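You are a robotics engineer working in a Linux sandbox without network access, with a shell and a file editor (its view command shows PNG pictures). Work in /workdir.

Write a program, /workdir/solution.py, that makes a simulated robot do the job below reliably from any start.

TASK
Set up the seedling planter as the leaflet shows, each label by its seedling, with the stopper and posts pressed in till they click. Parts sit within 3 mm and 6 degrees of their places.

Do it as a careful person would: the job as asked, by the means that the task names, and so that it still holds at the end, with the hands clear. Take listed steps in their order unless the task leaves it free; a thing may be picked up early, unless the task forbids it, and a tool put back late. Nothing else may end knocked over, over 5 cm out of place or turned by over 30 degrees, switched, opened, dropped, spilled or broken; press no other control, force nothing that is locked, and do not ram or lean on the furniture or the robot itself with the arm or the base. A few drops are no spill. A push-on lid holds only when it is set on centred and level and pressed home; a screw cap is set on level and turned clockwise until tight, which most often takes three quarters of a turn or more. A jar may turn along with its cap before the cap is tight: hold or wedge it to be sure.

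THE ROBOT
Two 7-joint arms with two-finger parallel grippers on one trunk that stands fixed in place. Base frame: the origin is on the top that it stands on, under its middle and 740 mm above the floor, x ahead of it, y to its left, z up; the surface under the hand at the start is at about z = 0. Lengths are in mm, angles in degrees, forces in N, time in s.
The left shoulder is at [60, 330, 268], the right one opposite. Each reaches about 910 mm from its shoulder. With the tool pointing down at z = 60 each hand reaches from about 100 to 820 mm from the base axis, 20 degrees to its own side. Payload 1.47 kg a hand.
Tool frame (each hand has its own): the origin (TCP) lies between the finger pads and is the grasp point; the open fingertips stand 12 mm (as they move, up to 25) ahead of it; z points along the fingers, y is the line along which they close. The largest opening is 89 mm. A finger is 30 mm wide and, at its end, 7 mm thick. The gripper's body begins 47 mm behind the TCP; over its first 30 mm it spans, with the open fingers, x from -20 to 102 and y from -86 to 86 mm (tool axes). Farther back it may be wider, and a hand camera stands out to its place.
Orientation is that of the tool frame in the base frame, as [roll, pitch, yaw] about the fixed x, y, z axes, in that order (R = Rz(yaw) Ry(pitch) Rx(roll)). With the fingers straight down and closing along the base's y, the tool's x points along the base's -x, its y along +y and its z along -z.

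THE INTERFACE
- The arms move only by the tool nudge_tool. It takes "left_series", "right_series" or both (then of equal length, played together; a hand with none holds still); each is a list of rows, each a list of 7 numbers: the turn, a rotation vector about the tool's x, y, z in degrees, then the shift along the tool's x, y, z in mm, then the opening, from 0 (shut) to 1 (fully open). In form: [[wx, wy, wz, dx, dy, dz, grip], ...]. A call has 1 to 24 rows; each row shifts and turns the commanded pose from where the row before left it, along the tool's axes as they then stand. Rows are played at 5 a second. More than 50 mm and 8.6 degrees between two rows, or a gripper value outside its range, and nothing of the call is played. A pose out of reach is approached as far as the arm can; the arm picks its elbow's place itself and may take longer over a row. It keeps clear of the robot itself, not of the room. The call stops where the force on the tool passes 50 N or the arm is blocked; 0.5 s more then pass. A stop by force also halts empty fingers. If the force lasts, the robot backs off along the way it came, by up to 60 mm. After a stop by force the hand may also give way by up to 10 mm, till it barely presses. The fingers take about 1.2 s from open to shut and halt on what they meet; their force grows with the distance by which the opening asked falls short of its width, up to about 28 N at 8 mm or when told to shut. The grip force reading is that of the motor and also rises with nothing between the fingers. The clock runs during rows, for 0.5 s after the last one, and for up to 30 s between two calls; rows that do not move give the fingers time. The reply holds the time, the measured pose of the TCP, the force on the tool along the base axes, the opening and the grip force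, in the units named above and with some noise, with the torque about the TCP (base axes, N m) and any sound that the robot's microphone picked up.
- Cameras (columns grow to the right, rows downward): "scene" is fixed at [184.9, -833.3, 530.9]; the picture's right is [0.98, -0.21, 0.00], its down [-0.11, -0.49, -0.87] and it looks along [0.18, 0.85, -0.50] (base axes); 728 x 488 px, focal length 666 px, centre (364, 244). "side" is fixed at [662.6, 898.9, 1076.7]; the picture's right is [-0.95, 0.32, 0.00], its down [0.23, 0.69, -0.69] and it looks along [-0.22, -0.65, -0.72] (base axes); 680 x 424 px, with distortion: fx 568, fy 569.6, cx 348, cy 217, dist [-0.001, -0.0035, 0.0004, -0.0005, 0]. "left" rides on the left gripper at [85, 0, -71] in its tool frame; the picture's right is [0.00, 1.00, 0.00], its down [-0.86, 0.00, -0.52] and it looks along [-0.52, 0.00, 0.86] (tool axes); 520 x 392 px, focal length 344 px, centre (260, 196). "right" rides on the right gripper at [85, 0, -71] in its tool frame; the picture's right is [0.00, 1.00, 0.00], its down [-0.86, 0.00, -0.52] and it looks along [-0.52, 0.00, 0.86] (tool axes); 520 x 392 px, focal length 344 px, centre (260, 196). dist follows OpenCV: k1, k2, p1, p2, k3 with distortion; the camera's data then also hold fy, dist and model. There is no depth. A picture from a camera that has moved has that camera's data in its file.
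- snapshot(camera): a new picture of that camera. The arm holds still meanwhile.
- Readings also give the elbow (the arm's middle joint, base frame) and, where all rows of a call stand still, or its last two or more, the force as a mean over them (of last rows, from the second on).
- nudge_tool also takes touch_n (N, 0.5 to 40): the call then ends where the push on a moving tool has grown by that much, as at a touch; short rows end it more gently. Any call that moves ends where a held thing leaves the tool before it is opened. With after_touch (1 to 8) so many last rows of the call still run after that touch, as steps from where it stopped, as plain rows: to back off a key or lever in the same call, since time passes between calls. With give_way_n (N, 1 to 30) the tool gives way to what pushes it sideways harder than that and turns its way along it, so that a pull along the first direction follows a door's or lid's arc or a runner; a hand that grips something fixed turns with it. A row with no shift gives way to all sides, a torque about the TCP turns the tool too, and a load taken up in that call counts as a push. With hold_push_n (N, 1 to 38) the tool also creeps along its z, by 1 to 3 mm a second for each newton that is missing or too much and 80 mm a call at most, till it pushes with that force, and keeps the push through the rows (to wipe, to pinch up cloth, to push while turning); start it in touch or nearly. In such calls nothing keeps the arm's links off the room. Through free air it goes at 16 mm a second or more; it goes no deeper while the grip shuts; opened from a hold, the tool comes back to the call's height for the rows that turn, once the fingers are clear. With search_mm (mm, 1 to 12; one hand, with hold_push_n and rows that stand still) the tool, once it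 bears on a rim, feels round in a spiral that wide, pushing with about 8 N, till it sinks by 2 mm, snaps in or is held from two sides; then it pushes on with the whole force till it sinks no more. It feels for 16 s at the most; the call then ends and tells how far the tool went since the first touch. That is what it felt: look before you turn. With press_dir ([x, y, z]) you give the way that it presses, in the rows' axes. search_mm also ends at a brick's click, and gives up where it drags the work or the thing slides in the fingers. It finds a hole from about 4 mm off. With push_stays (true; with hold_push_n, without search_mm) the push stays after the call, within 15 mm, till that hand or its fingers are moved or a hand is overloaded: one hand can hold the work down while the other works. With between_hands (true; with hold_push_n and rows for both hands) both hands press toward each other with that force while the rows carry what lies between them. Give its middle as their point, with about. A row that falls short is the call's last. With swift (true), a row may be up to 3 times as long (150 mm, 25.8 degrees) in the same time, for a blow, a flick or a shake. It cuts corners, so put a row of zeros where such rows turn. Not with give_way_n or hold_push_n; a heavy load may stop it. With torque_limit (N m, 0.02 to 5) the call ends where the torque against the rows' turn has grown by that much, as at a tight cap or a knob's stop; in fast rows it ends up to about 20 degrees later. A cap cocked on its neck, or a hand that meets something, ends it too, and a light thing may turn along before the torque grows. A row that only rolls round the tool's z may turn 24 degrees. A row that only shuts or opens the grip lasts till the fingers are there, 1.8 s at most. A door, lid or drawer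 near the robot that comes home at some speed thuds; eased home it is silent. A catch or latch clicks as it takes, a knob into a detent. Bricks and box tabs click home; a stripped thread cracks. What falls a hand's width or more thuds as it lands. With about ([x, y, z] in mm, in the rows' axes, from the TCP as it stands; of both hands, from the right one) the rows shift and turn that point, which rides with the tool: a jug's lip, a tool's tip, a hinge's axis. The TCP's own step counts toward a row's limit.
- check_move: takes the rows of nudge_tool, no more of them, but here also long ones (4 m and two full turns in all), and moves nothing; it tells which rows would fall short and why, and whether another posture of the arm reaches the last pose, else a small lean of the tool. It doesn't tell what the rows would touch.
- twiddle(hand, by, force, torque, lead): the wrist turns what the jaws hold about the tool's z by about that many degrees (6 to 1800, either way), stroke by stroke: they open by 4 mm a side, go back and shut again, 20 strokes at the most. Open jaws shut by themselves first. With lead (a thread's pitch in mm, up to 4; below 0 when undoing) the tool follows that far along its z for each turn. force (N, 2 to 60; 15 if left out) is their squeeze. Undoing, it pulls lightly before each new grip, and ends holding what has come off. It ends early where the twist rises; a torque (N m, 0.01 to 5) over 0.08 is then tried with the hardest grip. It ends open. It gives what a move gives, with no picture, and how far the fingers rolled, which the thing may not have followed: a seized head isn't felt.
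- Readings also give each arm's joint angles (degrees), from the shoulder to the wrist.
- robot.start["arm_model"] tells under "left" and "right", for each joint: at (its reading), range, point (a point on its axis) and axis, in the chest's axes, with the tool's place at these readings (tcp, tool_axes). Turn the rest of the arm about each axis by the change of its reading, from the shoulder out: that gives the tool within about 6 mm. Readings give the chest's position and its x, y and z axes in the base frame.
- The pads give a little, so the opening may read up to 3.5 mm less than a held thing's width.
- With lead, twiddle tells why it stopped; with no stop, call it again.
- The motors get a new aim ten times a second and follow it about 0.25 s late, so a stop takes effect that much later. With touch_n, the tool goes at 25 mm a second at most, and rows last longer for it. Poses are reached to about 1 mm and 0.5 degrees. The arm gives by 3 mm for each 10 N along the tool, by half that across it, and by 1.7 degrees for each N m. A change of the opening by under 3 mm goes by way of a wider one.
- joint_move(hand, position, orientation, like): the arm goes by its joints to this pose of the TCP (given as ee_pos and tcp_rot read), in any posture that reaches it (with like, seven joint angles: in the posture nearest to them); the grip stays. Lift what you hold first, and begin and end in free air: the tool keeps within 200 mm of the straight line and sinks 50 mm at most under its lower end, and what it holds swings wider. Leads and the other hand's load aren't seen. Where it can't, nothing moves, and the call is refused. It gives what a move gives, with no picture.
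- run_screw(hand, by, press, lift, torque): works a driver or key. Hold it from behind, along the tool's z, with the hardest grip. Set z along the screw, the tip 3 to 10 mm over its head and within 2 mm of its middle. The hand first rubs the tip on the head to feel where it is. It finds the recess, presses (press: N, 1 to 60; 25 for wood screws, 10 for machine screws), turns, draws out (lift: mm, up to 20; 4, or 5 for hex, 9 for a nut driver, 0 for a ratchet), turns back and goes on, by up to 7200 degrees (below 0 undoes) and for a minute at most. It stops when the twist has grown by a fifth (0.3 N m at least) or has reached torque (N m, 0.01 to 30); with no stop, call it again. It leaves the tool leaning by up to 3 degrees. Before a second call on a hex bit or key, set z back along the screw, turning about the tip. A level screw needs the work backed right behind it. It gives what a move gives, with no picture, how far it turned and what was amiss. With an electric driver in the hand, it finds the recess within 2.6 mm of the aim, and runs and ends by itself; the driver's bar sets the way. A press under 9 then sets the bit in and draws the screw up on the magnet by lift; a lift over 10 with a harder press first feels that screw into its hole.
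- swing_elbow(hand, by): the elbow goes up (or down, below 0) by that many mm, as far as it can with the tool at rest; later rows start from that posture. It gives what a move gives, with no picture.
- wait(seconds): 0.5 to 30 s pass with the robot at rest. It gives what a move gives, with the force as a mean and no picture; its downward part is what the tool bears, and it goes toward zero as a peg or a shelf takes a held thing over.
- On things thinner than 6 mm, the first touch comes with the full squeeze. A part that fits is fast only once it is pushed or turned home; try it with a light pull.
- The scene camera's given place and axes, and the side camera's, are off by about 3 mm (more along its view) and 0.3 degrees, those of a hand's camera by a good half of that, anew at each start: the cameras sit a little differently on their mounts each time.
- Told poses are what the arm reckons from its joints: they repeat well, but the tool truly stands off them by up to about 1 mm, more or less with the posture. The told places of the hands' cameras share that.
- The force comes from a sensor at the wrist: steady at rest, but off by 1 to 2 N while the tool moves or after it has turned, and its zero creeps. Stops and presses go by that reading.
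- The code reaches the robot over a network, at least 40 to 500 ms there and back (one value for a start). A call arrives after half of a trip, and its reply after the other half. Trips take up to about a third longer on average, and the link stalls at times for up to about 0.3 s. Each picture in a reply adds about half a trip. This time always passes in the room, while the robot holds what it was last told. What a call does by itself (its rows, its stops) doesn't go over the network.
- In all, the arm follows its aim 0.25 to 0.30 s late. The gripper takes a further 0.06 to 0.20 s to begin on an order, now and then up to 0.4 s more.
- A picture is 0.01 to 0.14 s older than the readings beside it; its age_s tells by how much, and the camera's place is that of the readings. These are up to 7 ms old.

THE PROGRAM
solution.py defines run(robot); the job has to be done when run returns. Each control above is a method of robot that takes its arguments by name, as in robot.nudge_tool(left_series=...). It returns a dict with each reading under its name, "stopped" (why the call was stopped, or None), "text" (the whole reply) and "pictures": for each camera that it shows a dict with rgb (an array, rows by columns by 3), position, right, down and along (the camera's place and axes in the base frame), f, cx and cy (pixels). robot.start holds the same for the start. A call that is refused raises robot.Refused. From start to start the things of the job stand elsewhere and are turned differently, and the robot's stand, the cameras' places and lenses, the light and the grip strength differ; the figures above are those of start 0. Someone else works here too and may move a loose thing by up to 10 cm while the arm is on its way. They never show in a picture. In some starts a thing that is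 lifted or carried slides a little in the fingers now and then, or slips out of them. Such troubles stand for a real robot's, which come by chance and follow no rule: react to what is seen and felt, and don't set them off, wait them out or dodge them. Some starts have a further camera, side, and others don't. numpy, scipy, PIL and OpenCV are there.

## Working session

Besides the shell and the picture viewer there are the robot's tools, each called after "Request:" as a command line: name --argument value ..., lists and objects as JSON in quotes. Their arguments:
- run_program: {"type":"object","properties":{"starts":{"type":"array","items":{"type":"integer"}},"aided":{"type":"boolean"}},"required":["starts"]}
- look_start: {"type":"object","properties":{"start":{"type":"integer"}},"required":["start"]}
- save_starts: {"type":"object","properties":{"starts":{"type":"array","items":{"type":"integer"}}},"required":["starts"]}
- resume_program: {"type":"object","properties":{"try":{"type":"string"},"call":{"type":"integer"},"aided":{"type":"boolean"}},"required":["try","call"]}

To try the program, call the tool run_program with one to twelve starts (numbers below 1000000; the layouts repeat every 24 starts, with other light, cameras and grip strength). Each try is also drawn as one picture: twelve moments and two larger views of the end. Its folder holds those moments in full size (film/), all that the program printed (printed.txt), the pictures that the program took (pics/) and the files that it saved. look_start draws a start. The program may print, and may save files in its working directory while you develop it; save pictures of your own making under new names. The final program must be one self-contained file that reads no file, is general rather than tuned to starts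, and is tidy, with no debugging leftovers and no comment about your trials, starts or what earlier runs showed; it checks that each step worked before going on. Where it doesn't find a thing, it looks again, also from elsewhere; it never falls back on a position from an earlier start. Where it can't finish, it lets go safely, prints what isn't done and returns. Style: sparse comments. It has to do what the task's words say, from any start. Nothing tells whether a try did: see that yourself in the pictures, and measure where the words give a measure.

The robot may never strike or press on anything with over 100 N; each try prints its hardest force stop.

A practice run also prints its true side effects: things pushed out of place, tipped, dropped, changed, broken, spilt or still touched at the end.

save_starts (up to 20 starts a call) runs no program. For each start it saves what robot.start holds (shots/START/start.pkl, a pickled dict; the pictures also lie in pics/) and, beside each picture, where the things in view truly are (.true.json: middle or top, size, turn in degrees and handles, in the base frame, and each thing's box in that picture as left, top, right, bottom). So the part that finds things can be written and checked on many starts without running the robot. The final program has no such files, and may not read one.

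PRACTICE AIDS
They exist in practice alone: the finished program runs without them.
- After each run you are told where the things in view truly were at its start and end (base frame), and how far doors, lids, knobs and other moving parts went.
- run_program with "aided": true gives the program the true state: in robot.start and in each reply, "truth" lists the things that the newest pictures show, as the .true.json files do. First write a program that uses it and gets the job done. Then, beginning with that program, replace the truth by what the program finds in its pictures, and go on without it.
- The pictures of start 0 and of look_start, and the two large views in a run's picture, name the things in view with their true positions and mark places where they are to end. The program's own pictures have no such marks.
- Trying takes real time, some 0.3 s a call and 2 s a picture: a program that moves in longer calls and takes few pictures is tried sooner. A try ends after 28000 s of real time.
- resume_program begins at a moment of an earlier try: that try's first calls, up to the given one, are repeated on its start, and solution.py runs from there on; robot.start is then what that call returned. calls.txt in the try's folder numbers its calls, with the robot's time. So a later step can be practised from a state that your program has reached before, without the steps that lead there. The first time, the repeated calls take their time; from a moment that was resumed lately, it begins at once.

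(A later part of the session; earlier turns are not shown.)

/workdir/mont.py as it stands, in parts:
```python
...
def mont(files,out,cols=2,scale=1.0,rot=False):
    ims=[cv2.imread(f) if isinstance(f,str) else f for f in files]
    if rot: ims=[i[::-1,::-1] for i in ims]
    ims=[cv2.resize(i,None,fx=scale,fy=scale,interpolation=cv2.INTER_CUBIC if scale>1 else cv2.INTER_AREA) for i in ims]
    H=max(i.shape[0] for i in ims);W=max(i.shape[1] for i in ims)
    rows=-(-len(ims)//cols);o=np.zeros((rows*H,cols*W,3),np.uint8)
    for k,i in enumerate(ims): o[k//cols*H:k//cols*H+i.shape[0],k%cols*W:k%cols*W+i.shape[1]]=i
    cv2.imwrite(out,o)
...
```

```bash
cd /workdir && cat cal0.py geo.py mont.py tab.py exp_survey.py dev_log.py mock.py
```

```text
import pickle,glob,numpy as np,cv2,time
from scipy.spatial.transform import Rotation as Rot
from scipy.optimize import least_squares
np.set_printoptions(precision=2,suppress=True,linewidth=160)
class View:
    def __init__(s,pic,fix=np.zeros(6)):
        s.pic=pic; s.rgb=pic['rgb']; s.f=pic['f']; s.c=np.array([pic['cx']-.5,pic['cy']-.5])
        s.R0=Rot.from_matrix(np.array([pic['right'],pic['down'],pic['along']]).T).as_matrix(); s.p0=np.array(pic['position'],float); s.set(fix)
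    def set(s,fix):
        s.p=s.p0+s.R0@fix[:3]; s.R=s.R0@Rot.from_rotvec(fix[3:6],degrees=True).as_matrix(); return s
    def proj(s,P):
        q=(P-s.p)@s.R; return q[...,:2]/np.maximum(q[...,2:],1)*s.f+s.c
    def ray(s,uv):
        uv=np.asarray(uv,float)
        return np.concatenate([(uv-s.c)/s.f,np.ones(uv.shape[:-1]+(1,))],-1)@s.R.T
    def plane(s,uv,z):
        d=s.ray(uv); return s.p+d*((z-s.p[2])/d[...,2:])
    def sample(s,P,img=None):
        uv=s.proj(P).astype(np.float32); return cv2.remap(s.rgb if img is None else img,uv[...,0],uv[...,1],cv2.INTER_CUBIC)
FM=np.ones((392,520),np.uint8); FM[250:,:142]=0; FM[250:,385:]=0
def matches(vs,c,half=260,res=1.0):
    g=np.arange(-half,half,res); P=np.stack([*np.meshgrid(g+c[0],g+c[1]),np.zeros((len(g),)*2)],-1)
    O=[];M=[]
    for v in vs:
        im=v.rgb.astype(np.float32); gr=np.log(im.mean(2)+10); o=v.sample(P,gr); O.append(cv2.GaussianBlur(o,(0,0),1.0)-cv2.GaussianBlur(o,(0,0),4))
        b=cv2.blur(im,(3,3)); sat=(b.max(2)-b.min(2))/(b.max(2)+1)
        m=v.sample(P,(FM*(sat<.33)*(b.max(2)>35)).astype(np.float32))>.5
        d=P-v.p; m&=-d[...,2]/np.linalg.norm(d,axis=-1)>.6
        M.append(cv2.erode(m.astype(np.uint8),np.ones((45,45),np.uint8),borderValue=0))
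    out=[];w=16;S=7
    for y in range(30,len(g)-30,24):
      for x in range(30,len(g)-30,24):
        ids=[i for i in range(len(vs)) if M[i][y,x]]
        if len(ids)<2: continue
        a=min(ids,key=lambda i:np.linalg.norm(vs[i].p-P[y,x]))
        for j in ids:
            if j==a: continue
            r=cv2.matchTemplate(O[j][y-w-S:y+w+S+1,x-w-S:x+w+S+1],O[a][y-w:y+w+1,x-w:x+w+1],cv2.TM_CCOEFF_NORMED)
            _,mx,_,(u,v)=cv2.minMaxLoc(r)
            if mx<.8 or min(u,v)==0 or max(u,v)==2*S: continue
            gx=np.array([r[v,u+1]-r[v,u-1],r[v+1,u]-r[v-1,u]])/2; xy=(r[v+1,u+1]+r[v-1,u-1]-r[v+1,u-1]-r[v-1,u+1])/4
            H=-np.array([[r[v,u+1]+r[v,u-1]-2*mx,xy],[xy,r[v+1,u]+r[v-1,u]-2*mx]])
            if np.linalg.eigvalsh(H)[0]<.08: continue
            d=(np.array([u-S,v-S])+np.linalg.solve(H,gx))*res
            out.append([a,j,*vs[a].proj(P[y,x]),*vs[j].proj(P[y,x]+[*d,0])])
    return np.array(out)
def solve(vs,m,sp=.3,sr=.03,freef=False):
    n=len(vs); a=m[:,0].astype(int); b=m[:,1].astype(int)
    R0=np.array([v.R0 for v in vs]); p0=np.array([v.p0 for v in vs])
    def res(x,raw=False):
        e=x[9:].reshape(n,6); fx=x[:6]+e
        p=p0+np.einsum('nij,nj->ni',R0,fx[:,:3]); R=R0@Rot.from_rotvec(fx[:,3:],degrees=True).as_matrix()
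        def hit(i,uv):
            q=(uv-vs[0].c)/(vs[0].f+x[7]); q=q*(1+x[8]*.01*(q**2).sum(1,keepdims=True))
            d=np.einsum('nij,nj->ni',R[i],np.c_[q,np.ones(len(i))]); return p[i,:2]+d[:,:2]*((x[6]-p[i,2])/d[:,2])[:,None]
        r=(hit(a,m[:,2:4])-hit(b,m[:,4:6])).ravel()
        if raw: return r
        r=r/.15; r=r/np.sqrt(1+(r/3)**2)
        return np.r_[r,(e/([sp]*3+[sr]*3)).ravel(),x[:7]/[2,2,3,.2,.2,.2,2],x[7:9]/(3 if freef else .001)]
    s=least_squares(res,np.zeros(9+6*n),x_scale='jac')
    sd=np.sqrt(np.diag(np.linalg.inv(s.jac.T@s.jac)))
    return s.x,sd,np.median(abs(res(s.x,True)))*1.48
if __name__=='__main__':
    D=[pickle.load(open(f,'rb')) for f in sorted(glob.glob('runs/004_start0/c*.pkl'))]
    for d in D[::6]:
        h=d['hand']; R=Rot.from_euler('xyz',d[h+'_tcp_rot'],degrees=True).as_matrix(); v=View(d['pictures'][h]); print(h,R.T@(v.p0-d[h+'_ee_pos']),Rot.from_matrix(R.T@v.R0).as_euler('xyz',degrees=True))
    for s in range(4):
      d=pickle.load(open(f'shots/{s}/start.pkl','rb'))
      for h in('left','right'):
        R=Rot.from_euler('xyz',d[h+'_tcp_rot'],degrees=True).as_matrix(); v=View(d['pictures'][h]); print(s,h,R.T@(v.p0-d[h+'_ee_pos']),Rot.from_matrix(R.T@v.R0).as_euler('xyz',degrees=True))
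    for ids,c in [(range(0,18),(400,-300)),([0,1,2,5,6,7],(400,-300)),([0,2,6,8,10,12],(400,-300)),(list(range(29,39))+[40,41,42],(430,400))]:
        vs=[View(D[i]['pictures'][D[i]['hand']]) for i in ids]; t=time.time(); m=matches(vs,c)
        for ff in (False,True):
            x,sd,r=solve(vs,m,freef=ff); print(len(m),x[:9],sd[:9],round(r,3),round(time.time()-t,1))
        if len(vs)>6: print(np.c_[[v.R0@e for v,e in zip(vs,x[9:].reshape(-1,6)[:,:3])],[v.R0@e for v,e in zip(vs,x[9:].reshape(-1,6)[:,3:])]])
from cal0 import *
D=[pickle.load(open(f,'rb')) for f in sorted(glob.glob('runs/004_start0/c*.pkl'))]
FIX={'right':(np.array([-1.78,-.62,1.97,.04,.02,.06]),.56),'left':(np.array([-1.36,-.03,.35,-.13,-.06,.02]),.26)}
def V(i):
    if isinstance(i,str):
        d=pickle.load(open(f'runs/003_start0/{i}.pkl','rb')); h=list(d['pictures'])[0]
    else: d=D[i]; h=d['hand']
    v=View(d['pictures'][h],FIX[h][0]); v.p=v.p-[0,0,FIX[h][1]]; return v
def Rz(a): return Rot.from_euler('z',a,degrees=True).as_matrix()
def ortho(v,o,ex,ey,xr,yr,k=4,tick=10):
    xs=np.arange(xr[0],xr[1],1/k); ys=np.arange(yr[1],yr[0],-1/k); X,Y=np.meshgrid(xs,ys)
    im=v.sample(np.array(o)+X[...,None]*ex+Y[...,None]*ey)[:,:,::-1].copy()
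    im=(255*(im/255.)**.7).astype(np.uint8)
    for x in range(-(-xr[0]//tick)*tick,xr[1],tick):
        u=int((x-xr[0])*k); cv2.putText(im,str(x),(u-8,10),0,.33,(0,255,255),1)
        for y in range(-(-yr[0]//tick)*tick,yr[1],tick): cv2.circle(im,(u,int((yr[1]-y)*k)),1,(255,255,0),-1)
    for y in range(-(-yr[0]//tick)*tick,yr[1],tick): cv2.putText(im,str(y),(0,int((yr[1]-y)*k)+3),0,.33,(0,255,255),1)
    return im
if __name__=='__main__':
    from mont import mont
    Z=np.array([0,0,1.]);X=np.array([1.,0,0]);Y=np.array([0,1.,0])
    T=Rz(-95);K=Rz(-2);B=Rz(-94)
    a=[ortho(V('deck0'),[492,318,8],K[:,0],K[:,1],(-150,150),(-60,60),2.6,20),
       ortho(V('deck0'),[492,318,22],K[:,0],K[:,1],(-150,150),(-60,60),2.6,20),
       ortho(V(21),[191,53,19],B[:,0],B[:,1],(20,180),(-32,32),4.8),
       ortho(V(17),[345,38,76],T[:,1],T[:,0],(-70,70),(125,180),5.5),
       ortho(V(22),[345,38,0]+T[:,1]*-55,T[:,0],Z,(-20,180),(0,80),3.9),
       ortho(V(18),[345,38,0]+T[:,0]*142,T[:,1],Z,(-70,70),(25,80),5.5),
       np.hstack([ortho(V('label0'),[433.4,-296,0],-Y,Z,(-30,30),(0,52),6),ortho(V(24),[350,-100,400],X,Z,(-100,100),(-30,126),2,20)]),
       np.hstack([ortho(V(27),[350,-100,400],X,Z,(-70,70),(-30,126),2,20),ortho(V(23),[350,-100,400],X,Z,(-90,150),(-30,126),2,20)]),
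       ]
    mont(a,'v/a.png',2)
import sys,cv2,numpy as np
def mont(files,out,cols=2,scale=1.0,rot=False):
    ims=[cv2.imread(f) if isinstance(f,str) else f for f in files]
    if rot: ims=[i[::-1,::-1] for i in ims]
    ims=[cv2.resize(i,None,fx=scale,fy=scale,interpolation=cv2.INTER_CUBIC if scale>1 else cv2.INTER_AREA) for i in ims]
    H=max(i.shape[0] for i in ims);W=max(i.shape[1] for i in ims)
    rows=-(-len(ims)//cols);o=np.zeros((rows*H,cols*W,3),np.uint8)
    for k,i in enumerate(ims): o[k//cols*H:k//cols*H+i.shape[0],k%cols*W:k%cols*W+i.shape[1]]=i
    cv2.imwrite(out,o)
if __name__=='__main__':
    mont(sys.argv[4:],'v/a.png',int(sys.argv[1]),float(sys.argv[2]),sys.argv[3]=='1')
import json,glob,pickle,numpy as np
def truth(s):
    out={}
    for f in sorted(glob.glob(f'shots/{s}/pics/*.true.json')):
        for t in json.load(open(f))['things']:
            out[(t['name'],tuple(t['centre']))]=t
    return list(out.values())
if __name__=='__main__':
  for s in range(24):
    T=sorted(truth(s),key=lambda t:t['name'].split()[-1]+t['name'])
    d=pickle.load(open(f'shots/{s}/start.pkl','rb'))
    print(s,'side' in d['pictures'],' '.join(f"{t['name'].split()[0][:2]+t['name'].split()[-1][:3].upper()}({t['centre'][0]:.0f},{t['centre'][1]:.0f}"+(f",{t['yaw']:.0f}" if t['size'][0]!=t['size'][1] else '')+")" for t in T))
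def looking(t,dist,yaw,pitch):
    T=pointing_down([0,0,0],yaw,pitch); return shift(*(np.array(t)-apply(T@CAMERA_MOUNT,[0,0,dist])))@T
def run(robot):
    b=Body(robot); shots=[]
    S=[((300,640),520,80,31),((430,430),500,0,31),((330,150),520,-10,0),((330,130),520,-90,31),((370,170),520,-150,0),((400,400),520,-100,-10),((380,380),520,120,-10)]
    solids=[block(2000,2000,-50,190)]
    for h in HANDS:
        p=b.pose(h); p[2,3]=max(p[2,3],380); b.glide(h,p,45)
    for h in sorted(HANDS,key=lambda h:-SIDE[h]*b.pose(h)[1,3]):
        t,dist,yaw,pitch=S[0]; b.travel(h,looking([t[0],t[1]*SIDE[h],0],dist,yaw*SIDE[h],pitch),solids)
    for h in HANDS:
        for t,dist,yaw,pitch in S:
            try: b.travel(h,looking([t[0],t[1]*SIDE[h],0],dist,yaw*SIDE[h],pitch),solids)
            except Trouble as e: print(e); continue
            b.call('wait',seconds=0.5)
            r=robot.snapshot(camera=h); shots.append(dict(hand=h,pic=r['pictures'][h],pose=b.pose(h),gap=b.opening(h),joints={k:b.joints(k) for k in HANDS},truth=r['truth']))
    fixed={}
    for c in robot.start['pictures']:
        if c not in HANDS: r=robot.snapshot(camera=c); fixed[c]=r['pictures'][c]
    pickle.dump(dict(shots=shots,fixed=fixed,start=dict(robot.start)),open('survey.pkl','wb'))
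    print(' '*3000)
import pickle, time
np.set_printoptions(precision=2, suppress=True, linewidth=200)
_call = Body.call
def _logged(self, control, **a):
    hand = a.get('hand') or ('left' if 'left_series' in a else 'right' if 'right_series' in a else getattr(self, '_h', 'left'))
    self._h = hand
    opt = {k: v for k, v in a.items() if k not in ('hand', 'left_series', 'right_series', 'like', 'orientation', 'position')}
    rows = a.get(hand + '_series')
    what = f"{len(rows)}x{np.sum(rows, 0)[:6].round(1)} g{rows[-1][6] * 88.7:.0f}" if rows else np.round(a.get('position', []), 1)
    try:
        out = _call(self, control, **a)
    except self.robot.Refused as e:
        print('  # REFUSED', control, hand, what, np.round(a.get('like', [])), e); raise
    L = self.reading
    extra = [l for l in L['text'].split('\n') if not l.startswith(('left_', 'right_', 'chest', 'clock')) and 'joints allow' not in l]
    print(f"  # {L['clock']} {control[:5]} {hand[0]} {what} {opt or ''} -> {L[hand + '_ee_pos']} {L[hand + '_tcp_rot']} F{L[hand + '_wrist_force']} T{L[hand + '_wrist_torque']} o{L[hand + '_opening']}/{L[hand + '_grasp_force']}", np.round(L[hand + '_joint angles']) if control == 'joint_move' else '', extra or '')
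    return out
Body.call = _logged
import pickle,numpy as np,importlib,sys
from scipy.spatial.transform import Rotation
import lib
class Mock:
    class Refused(Exception): pass
    def __init__(s,n):
        s.start=pickle.load(open(f'/workdir/shots/{n}/start.pkl','rb')); s.t=0
        s.A={h:lib.Arm(s.start['arm_model'][h],lib.shift(*s.start['chest position'])) for h in lib.HANDS}
        s.q={h:np.array(s.start[h+'_joint angles']) for h in lib.HANDS}; s.o={h:88.7 for h in lib.HANDS}
    def reply(s,stopped=None):
        s.t+=1; d={'stopped':stopped,'text':'','clock':s.t,'pictures':{},'truth':[]}
        for h in lib.HANDS:
            T=s.A[h].pose(s.q[h]); d.update({h+'_ee_pos':T[:3,3].round(1).tolist(),h+'_tcp_rot':Rotation.from_matrix(T[:3,:3]).as_euler('xyz',degrees=True).round(1).tolist(),h+'_joint angles':s.q[h].tolist(),h+'_opening':s.o[h],h+'_grasp_force':0,h+'_wrist_force':[0,0,0],h+'_wrist_torque':[0,0,0]})
        return d
    def wait(s,seconds): return s.reply()
    def snapshot(s,camera): return {'pictures':{camera:s.start['pictures'][camera]},'truth':[]}
    def joint_move(s,hand,position,orientation,like):
        T=lib.shift(*position); T[:3,:3]=Rotation.from_euler('xyz',orientation,degrees=True).as_matrix()
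        q,ok=s.A[hand].reach(T[None],[like])
        if not ok[0]: raise s.Refused('no')
        s.q[hand]=q[0]; return s.reply()
    def nudge_tool(s,left_series=None,right_series=None,**kw):
        for h,rows in(('left',left_series),('right',right_series)):
            T=s.A[h].pose(s.q[h])
            for r in rows or []:
                assert np.linalg.norm(r[:3])<8.6 and np.linalg.norm(r[3:6])<50 and 0<=r[6]<=1
                T=T@lib.shift(*r[3:6])@lib.turn(*r[:3]); q,ok=s.A[h].reach(T[None],[s.q[h]]); s.q[h]=q[0]; s.o[h]=r[6]*88.7
                if not ok[0] or s.A[h].slack(q[0])<0: print('MOCK: falls short',h,T[:3,3].round(),q[0].round())
        return s.reply()
if __name__=='__main__':
    import runpy,os; f=runpy.run_path('solution.py')['run']; os.makedirs('/tmp/m',exist_ok=True); os.chdir('/tmp/m')
    for n in sys.argv[1:]: print('START',n); f(Mock(int(n)))
```

```bash
cd /workdir && cat > sv.py <<'E'
import pickle,sys,numpy as np,cv2
from mont import mont
def load(s,run='007'): return pickle.load(open(f'runs/{run}_start{s}/survey.pkl','rb'))
if __name__=='__main__':
    d=load(sys.argv[1])
    mont([s['pic']['rgb'][:,:,::-1] for s in d['shots']]+[cv2.resize(p['rgb'][:,:,::-1],(520,349),interpolation=cv2.INTER_AREA) for p in d['fixed'].values()],'v/a.png',4,0.95)
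E
python3 sv.py 7; python3 tab.py | head -8
```

```text
0 True grBAR(191,53,-94) neCUP(485,48) neCUP(198,-191) neCUP(531,-228) plDEC(492,318,-2) baLAB(435,-376,-90) raLAB(436,-216,-90) sqLAB(435,-296,-90) leLEA(689,-20,-87) laPOS(358,447) laPOS(423,454) baSEE(276,-304) raSEE(362,-389) sqSEE(266,-215) fiSTO(254,402) plTRO(345,38,-95)
1 True grBAR(177,74,-92) neCUP(462,-43) neCUP(459,53) neCUP(151,-187) plDEC(260,404,-1) laHOL(506,-214,-61) baLAB(545,-284,-61) raLAB(468,-144,-61) sqLAB(506,-214,-61) laPOS(395,525) laPOS(458,508) baSEE(362,-228) raSEE(390,-303) sqSEE(235,-168) fiSTO(238,537) plTRO(335,97,-93)
2 True grBAR(230,83,-88) neCUP(506,116) neCUP(99,123) neCUP(34,-173) plDEC(371,366,-2) laHOL(505,-227,-99) baLAB(493,-306,-99) raLAB(518,-148,-99) sqLAB(505,-227,-99) laPOS(298,467) laPOS(363,466) baSEE(358,-236) raSEE(346,-338) sqSEE(362,-126) fiSTO(153,478) plTRO(370,109,-87)
3 True grBAR(206,294,-87) neCUP(288,86) neCUP(76,155) neCUP(256,-47) plDEC(441,587,-2) laHOL(490,-48,-82) baLAB(501,-127,-82) raLAB(479,31,-82) sqLAB(490,-48,-82) laPOS(411,708) laPOS(475,721) baSEE(376,-60) raSEE(166,-135) sqSEE(355,63) fiSTO(201,705) plTRO(338,313,-85)
4 True grBAR(162,34,100) neCUP(477,-50) neCUP(540,-292) neCUP(90,-216) plDEC(425,341,2) laHOL(454,-207,-93) baLAB(450,-287,-93) raLAB(458,-127,-93) sqLAB(454,-207,-93) laPOS(349,498) laPOS(411,515) baSEE(268,-102) raSEE(367,-216) sqSEE(348,-132) fiSTO(188,497) plTRO(362,98,-90)
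5 True grBAR(145,-27,97) neCUP(395,-540) neCUP(31,-209) neCUP(192,-467) plDEC(364,235,-1) laHOL(498,-387,-100) baLAB(483,-465,-100) raLAB(512,-308,-100) sqLAB(498,-387,-100) laPOS(375,343) laPOS(440,349) baSEE(391,-260) raSEE(345,-444) sqSEE(323,-324) fiSTO(200,402) plTRO(357,-31,-58)
6 True grBAR(223,108,-96) neCUP(119,151) neCUP(180,-271) neCUP(74,-86) plDEC(303,373,-1) laHOL(475,-258,-92) baLAB(471,-338,-92) raLAB(478,-178,-92) sqLAB(475,-258,-92) laPOS(233,477) laPOS(298,476) baSEE(258,-225) raSEE(291,-284) sqSEE(240,-123) fiSTO(310,557) plTRO(380,100,-77)
7 True grBAR(148,98,-110) neCUP(70,-141) neCUP(552,-379) neCUP(295,-367) plDEC(383,375,0) laHOL(459,-210,-96) baLAB(451,-290,-96) raLAB(467,-131,-96) sqLAB(459,-210,-96) laPOS(432,489) laPOS(496,477) baSEE(229,-240) raSEE(304,-203) sqSEE(300,-112) fiSTO(283,548) plTRO(409,111,59)
```

View /workdir/v/a.png

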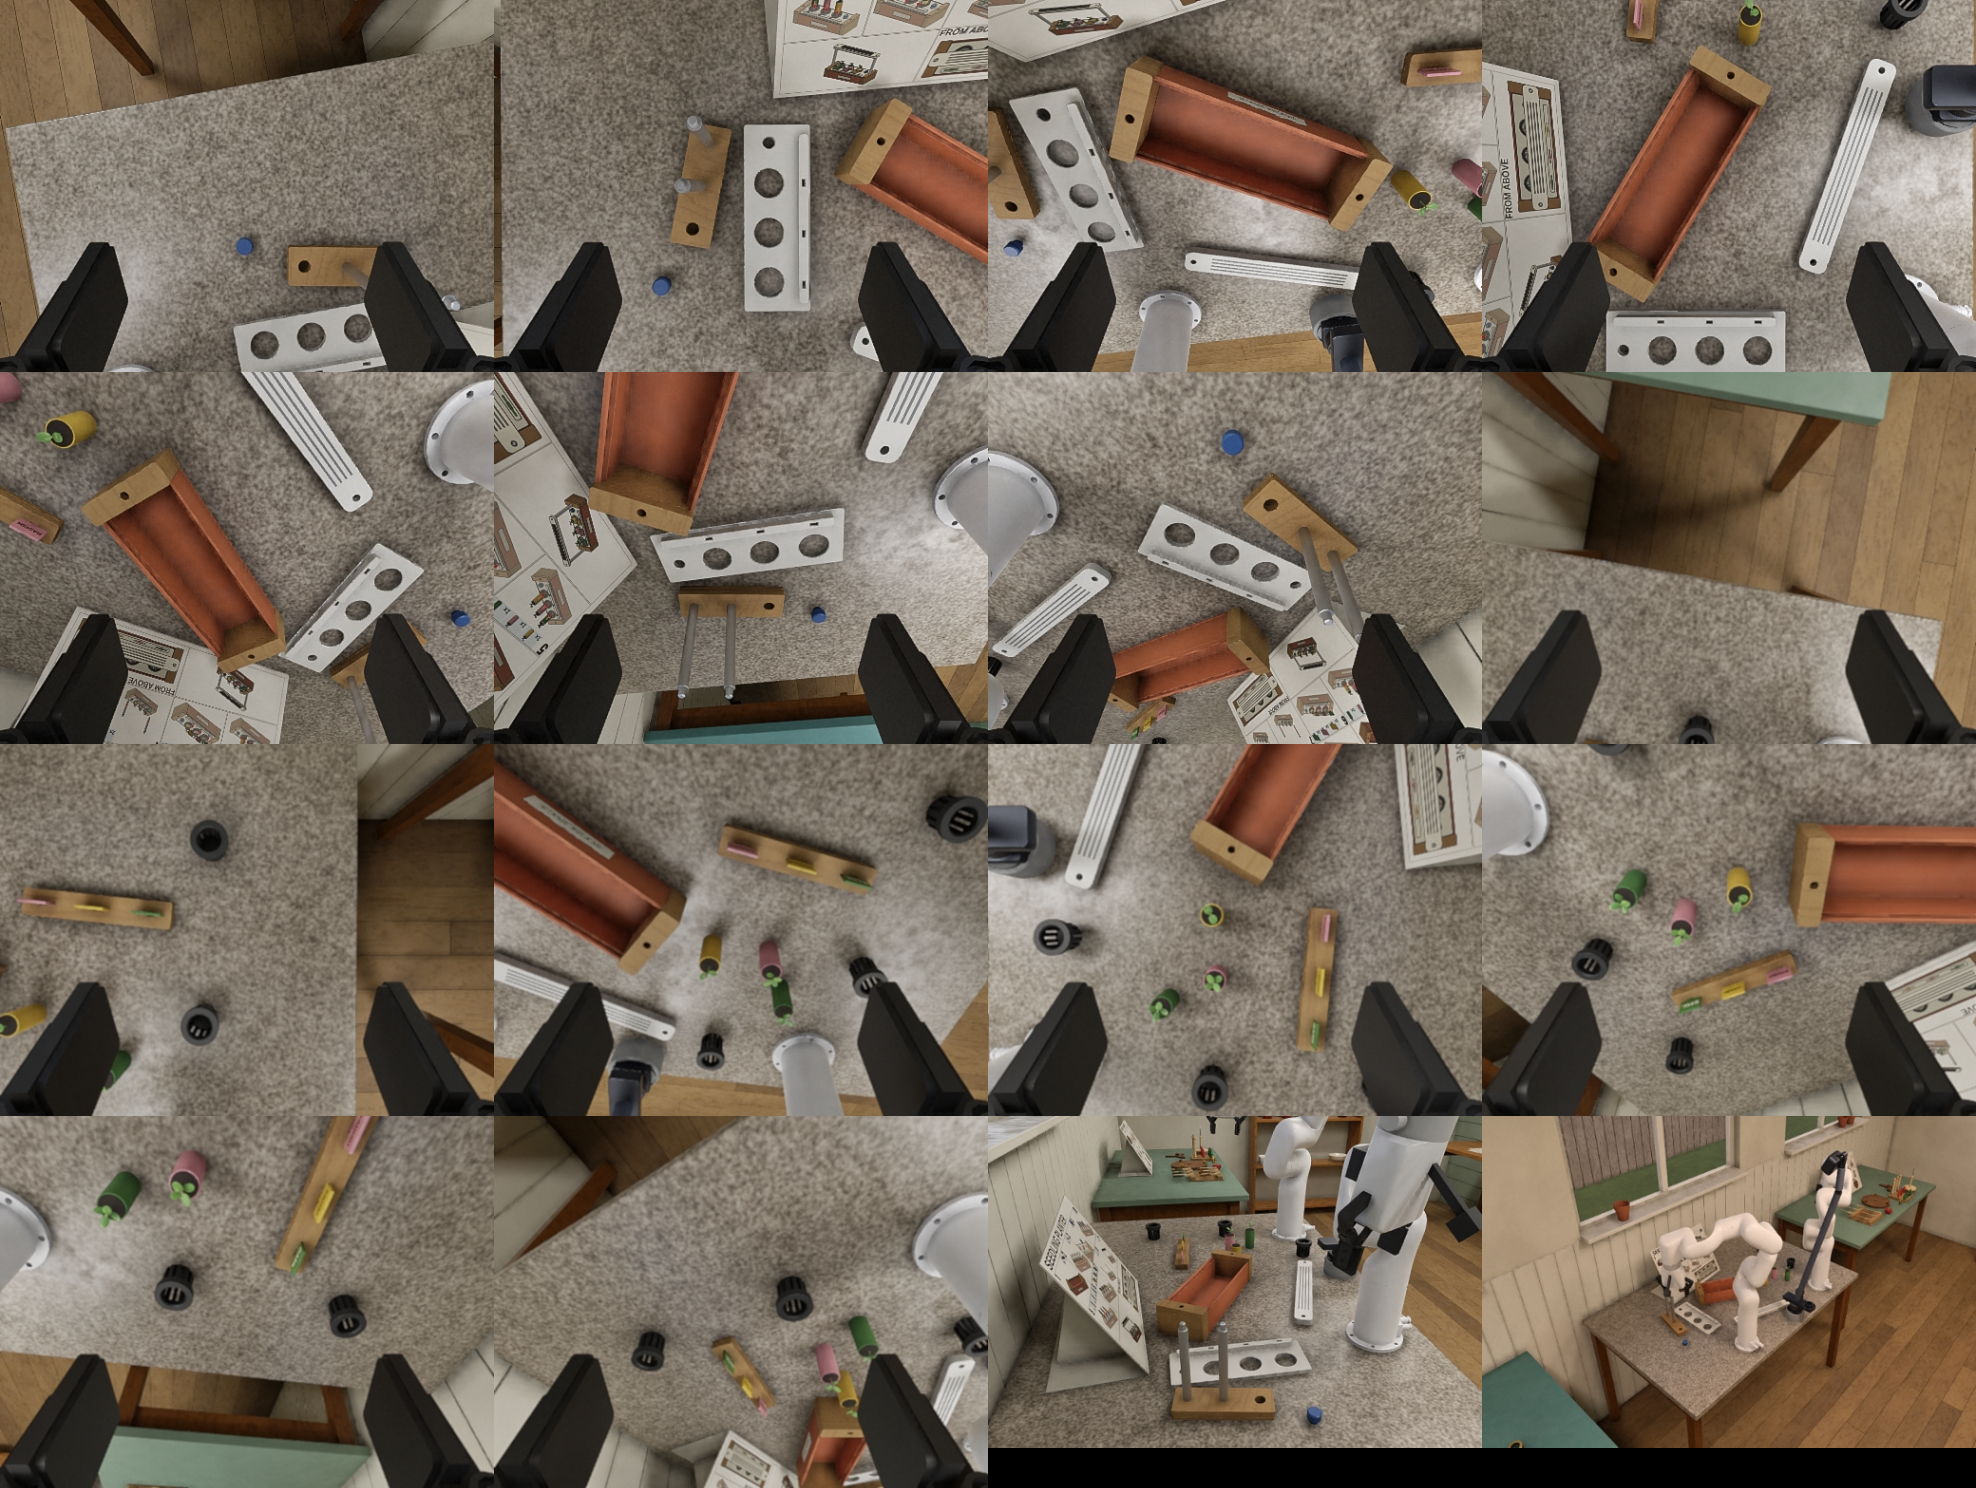

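```bash
cd /workdir && python3 - <<'E'
from sv import *
d=load(7)
seen={}
for s in d['shots']:
    for t in s['truth']: seen[(t['name'],tuple(t.get('centre',())))]=t
for t in seen.values(): print({k:v for k,v in t.items() if k not in('box','boxes')})
E
python3 tab.py | tail -16; python3 - <<'E'
import sys; sys.path.insert(0,'/workdir')
import os; os.chdir('/workdir')
import pickle,glob
from mont import mont
fs=sorted(glob.glob('runs/003_start0/*.pkl')); print(fs)
ims=[]
for f in fs:
    if any(k in f for k in('leaf','post','stop')):
        d=pickle.load(open(f,'rb')); ims.append(list(d['pictures'].values())[0]['rgb'][:,:,::-1])
mont(ims[:6],'v/a.png',3,1.2)
E
```

```text
{'name': 'planter trough', 'centre': [409.0, 111.0, 38.0], 'size': [344.0, 116.0, 76.0], 'yaw': 59.0, 'tilt': 0, 'foot_top_z': [0.0, 76.0]}
{'name': 'planter deck', 'centre': [383.0, 375.0, 11.0], 'size': [282.0, 100.0, 22.0], 'yaw': 0.0, 'tilt': 0, 'foot_top_z': [0.0, 22.0]}
{'name': 'net cup', 'centre': [70.0, -141.0, 26.0], 'size': [53.0, 53.0, 52.0], 'yaw': -71.0, 'tilt': 0, 'foot_top_z': [0.0, 52.0]}
{'name': 'basil seedling', 'centre': [229.0, -240.0, 44.0], 'size': [32.0, 32.0, 87.0], 'yaw': -106.0, 'tilt': 0, 'foot_top_z': [0.0, 87.0]}
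{'name': 'basil label', 'centre': [451.0, -290.0, 26.0], 'size': [40.0, 4.0, 37.0], 'yaw': -96.0, 'tilt': 0, 'foot_top_z': [7.0, 44.0]}
{'name': 'net cup', 'centre': [552.0, -379.0, 26.0], 'size': [53.0, 53.0, 52.0], 'yaw': 124.0, 'tilt': 0, 'foot_top_z': [0.0, 52.0]}
{'name': 'radish seedling', 'centre': [304.0, -203.0, 44.0], 'size': [32.0, 32.0, 87.0], 'yaw': 127.0, 'tilt': 0, 'foot_top_z': [0.0, 87.0]}
{'name': 'radish label', 'centre': [467.0, -131.0, 26.0], 'size': [40.0, 4.0, 37.0], 'yaw': -96.0, 'tilt': 0, 'foot_top_z': [7.0, 44.0]}
{'name': 'net cup', 'centre': [295.0, -367.0, 26.0], 'size': [53.0, 53.0, 52.0], 'yaw': -35.0, 'tilt': 0, 'foot_top_z': [0.0, 52.0]}
{'name': 'squash seedling', 'centre': [300.0, -112.0, 44.0], 'size': [32.0, 32.0, 87.0], 'yaw': -61.0, 'tilt': 0, 'foot_top_z': [0.0, 87.0]}
{'name': 'squash label', 'centre': [459.0, -210.0, 26.0], 'size': [40.0, 4.0, 37.0], 'yaw': -96.0, 'tilt': 0, 'foot_top_z': [7.0, 44.0]}
{'name': 'grow light bar', 'centre': [148.0, 98.0, 10.0], 'size': [344.0, 44.0, 19.0], 'yaw': -110.0, 'tilt': 0, 'foot_top_z': [0.0, 19.0]}
{'name': 'filler stopper', 'centre': [283.0, 548.0, 12.0], 'size': [26.0, 26.0, 23.0], 'yaw': -139.0, 'tilt': 0, 'foot_top_z': [0.0, 23.0]}
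{'name': 'lamp post', 'centre': [432.0, 489.0, 95.0], 'size': [16.0, 16.0, 174.0], 'yaw': -101.0, 'tilt': 0, 'foot_top_z': [8.0, 182.0]}
{'name': 'lamp post', 'centre': [496.0, 477.0, 95.0], 'size': [16.0, 16.0, 174.0], 'yaw': -101.0, 'tilt': 0, 'foot_top_z': [8.0, 182.0]}
{'name': 'post holder', 'centre': [432.0, 489.0, 10.0], 'size': [60.0, 180.0, 20.0], 'yaw': -101.0, 'tilt': 0, 'foot_top_z': [0.0, 20.0]}
{'name': 'leaflet', 'centre': [679.0, 179.0, 133.0], 'size': [420.0, 193.0, 265.0], 'yaw': -85.0, 'tilt': 0, 'foot_top_z': [0.0, 265.0]}
{'name': 'label holder', 'centre': [459.0, -210.0, 9.0], 'size': [220.0, 40.0, 18.0], 'yaw': -96.0, 'tilt': 0, 'foot_top_z': [0.0, 18.0]}
8 True grBAR(97,-11,-85) neCUP(266,-442) neCUP(562,-253) neCUP(167,-357) plDEC(344,269,8) laHOL(434,-355,-106) baLAB(412,-432,-106) raLAB(456,-278,-106) sqLAB(434,-355,-106) laPOS(315,395) laPOS(380,392) baSEE(336,-275) raSEE(433,-514) sqSEE(232,-250) fiSTO(293,475) plTRO(348,-3,-104)
9 True grBAR(189,-146,86) neCUP(400,-617) neCUP(181,-464) neCUP(584,-423) plDEC(380,173,0) laHOL(438,-420,-90) baLAB(438,-500,-90) raLAB(438,-340,-90) sqLAB(438,-420,-90) laPOS(355,304) laPOS(419,293) baSEE(492,-332) raSEE(379,-382) sqSEE(271,-324) fiSTO(191,295) plTRO(417,-90,-95)
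10 True grBAR(210,70,-87) neCUP(114,0) neCUP(586,-144) neCUP(206,-170) plDEC(486,59,94) laHOL(438,-220,-90) baLAB(438,-300,-90) raLAB(438,-140,-90) sqLAB(438,-220,-90) laPOS(202,455) laPOS(265,443) baSEE(276,-237) raSEE(274,-378) sqSEE(355,-183) fiSTO(300,535) plTRO(329,104,91)
11 True grBAR(183,-33,-104) neCUP(616,-304) neCUP(177,-381) neCUP(211,-515) plDEC(339,244,-1) laHOL(405,-360,-86) baLAB(410,-440,-86) raLAB(400,-280,-86) sqLAB(405,-360,-86) laPOS(380,418) laPOS(445,413) baSEE(251,-282) raSEE(156,-251) sqSEE(320,-245) fiSTO(177,330) plTRO(405,-2,94)
12 True grBAR(198,212,-101) neCUP(81,69) neCUP(80,-132) neCUP(216,-113) plDEC(461,467,-5) laHOL(429,-112,-100) baLAB(415,-190,-100) raLAB(444,-33,-100) sqLAB(429,-112,-100) laPOS(414,626) laPOS(476,606) baSEE(357,-118) raSEE(327,-276) sqSEE(303,-53) fiSTO(214,610) plTRO(340,196,-86)
13 True grBAR(145,77,-71) neCUP(329,-311) neCUP(169,-228) neCUP(242,-378) plDEC(428,275,-2) baLAB(461,-387,-95) raLAB(476,-227,-95) sqLAB(468,-307,-95) leLEA(643,-118,-97) laPOS(439,422) laPOS(503,413) baSEE(169,-315) raSEE(345,-412) sqSEE(254,-287) fiSTO(263,456) plTRO(410,13,100)
14 True grBAR(243,-149,-90) neCUP(144,-114) neCUP(460,-231) neCUP(174,-428) plDEC(395,166,4) laHOL(443,-460,-96) baLAB(434,-540,-96) raLAB(452,-380,-96) sqLAB(443,-460,-96) laPOS(387,295) laPOS(450,280) baSEE(338,-399) raSEE(296,-504) sqSEE(331,-311) fiSTO(387,377) plTRO(344,-97,-90)
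15 True grBAR(229,209,-90) neCUP(339,-209) neCUP(104,51) neCUP(73,-179) plDEC(277,487,180) laHOL(479,-134,-72) baLAB(505,-210,-72) raLAB(454,-58,-72) sqLAB(479,-134,-72) laPOS(325,589) laPOS(390,592) baSEE(343,-123) raSEE(275,-95) sqSEE(356,-65) fiSTO(298,659) plTRO(378,189,-78)
16 True grBAR(217,232,93) neCUP(258,-86) neCUP(165,-75) neCUP(86,105) plDEC(493,280,-92) laHOL(528,-24,-104) baLAB(508,-102,-104) raLAB(547,53,-104) sqLAB(528,-24,-104) laPOS(301,464) laPOS(365,454) baSEE(343,-149) raSEE(419,-218) sqSEE(443,-81) fiSTO(288,639) plTRO(332,203,-92)
17 True grBAR(262,173,-88) neCUP(58,98) neCUP(530,-197) neCUP(136,-90) plDEC(448,485,-6) laHOL(430,-120,-94) baLAB(424,-200,-94) raLAB(435,-40,-94) sqLAB(430,-120,-94) laPOS(401,624) laPOS(466,633) baSEE(365,-109) raSEE(247,-216) sqSEE(278,-82) fiSTO(216,559) plTRO(380,184,-87)
18 True grBAR(234,-18,115) neCUP(565,-377) neCUP(263,-254) neCUP(517,-208) plDEC(320,247,4) baLAB(418,-434,-88) raLAB(412,-274,-88) sqLAB(415,-354,-88) leLEA(695,12,-85) laPOS(362,401) laPOS(427,400) baSEE(255,-390) raSEE(236,-483) sqSEE(353,-315) fiSTO(202,398) plTRO(406,-16,-89)
19 True grBAR(165,-155,-83) neCUP(102,-453) neCUP(97,-592) neCUP(357,-557) plDEC(258,135,179) baLAB(445,-536,-92) raLAB(449,-376,-92) sqLAB(447,-456,-92) leLEA(593,-90,-100) laPOS(267,234) laPOS(332,233) baSEE(200,-462) raSEE(254,-563) sqSEE(323,-375) fiSTO(256,318) plTRO(311,-156,-84)
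20 True grBAR(66,574,59) neCUP(141,126) neCUP(334,-275) neCUP(169,-184) plDEC(465,428,86) laHOL(457,20,-110) baLAB(429,-55,-110) raLAB(484,95,-110) sqLAB(457,20,-110) laPOS(299,639) laPOS(364,641) baSEE(345,-85) raSEE(256,-91) sqSEE(355,37) fiSTO(242,713) plTRO(292,279,-85)
21 True grBAR(174,49,91) neCUP(416,-230) neCUP(61,-132) neCUP(121,-484) plDEC(438,25,89) baLAB(415,-512,-107) raLAB(462,-359,-107) sqLAB(438,-436,-107) leLEA(635,-227,-83) laPOS(319,272) laPOS(374,238) baSEE(162,-260) raSEE(232,-469) sqSEE(162,-189) fiSTO(175,331) plTRO(290,-67,96)
22 True grBAR(219,-150,87) neCUP(358,-626) neCUP(247,-442) neCUP(133,-483) plDEC(329,194,0) baLAB(433,-520,-96) raLAB(451,-361,-96) sqLAB(442,-441,-96) leLEA(628,-185,-100) laPOS(359,332) laPOS(424,329) baSEE(303,-313) raSEE(364,-458) sqSEE(333,-384) fiSTO(185,328) plTRO(352,-95,-83)
23 True grBAR(454,-108,-102) neCUP(104,-496) neCUP(338,-103) neCUP(523,-437) plDEC(401,173,1) baLAB(428,-491,-91) raLAB(433,-331,-91) sqLAB(431,-411,-91) leLEA(666,-163,-90) laPOS(373,311) laPOS(438,318) baSEE(283,-417) raSEE(465,-596) sqSEE(346,-395) fiSTO(210,279) plTRO(191,-90,-78)
['runs/003_start0/deck0.pkl', 'runs/003_start0/l0.pkl', 'runs/003_start0/label0.pkl', 'runs/003_start0/leaf0.pkl', 'runs/003_start0/leaf1.pkl', 'runs/003_start0/leaf2.pkl', 'runs/003_start0/leaf3.pkl', 'runs/003_start0/leaf4.pkl', 'runs/003_start0/leaf5.pkl', 'runs/003_start0/leaf6.pkl', 'runs/003_start0/post0.pkl', 'runs/003_start0/r0.pkl', 'runs/003_start0/scene1.pkl', 'runs/003_start0/scene2.pkl', 'runs/003_start0/scene3.pkl', 'runs/003_start0/side2.pkl', 'runs/003_start0/stop0.pkl', 'runs/003_start0/trough0.pkl', 'runs/003_start0/trough1.pkl']
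```

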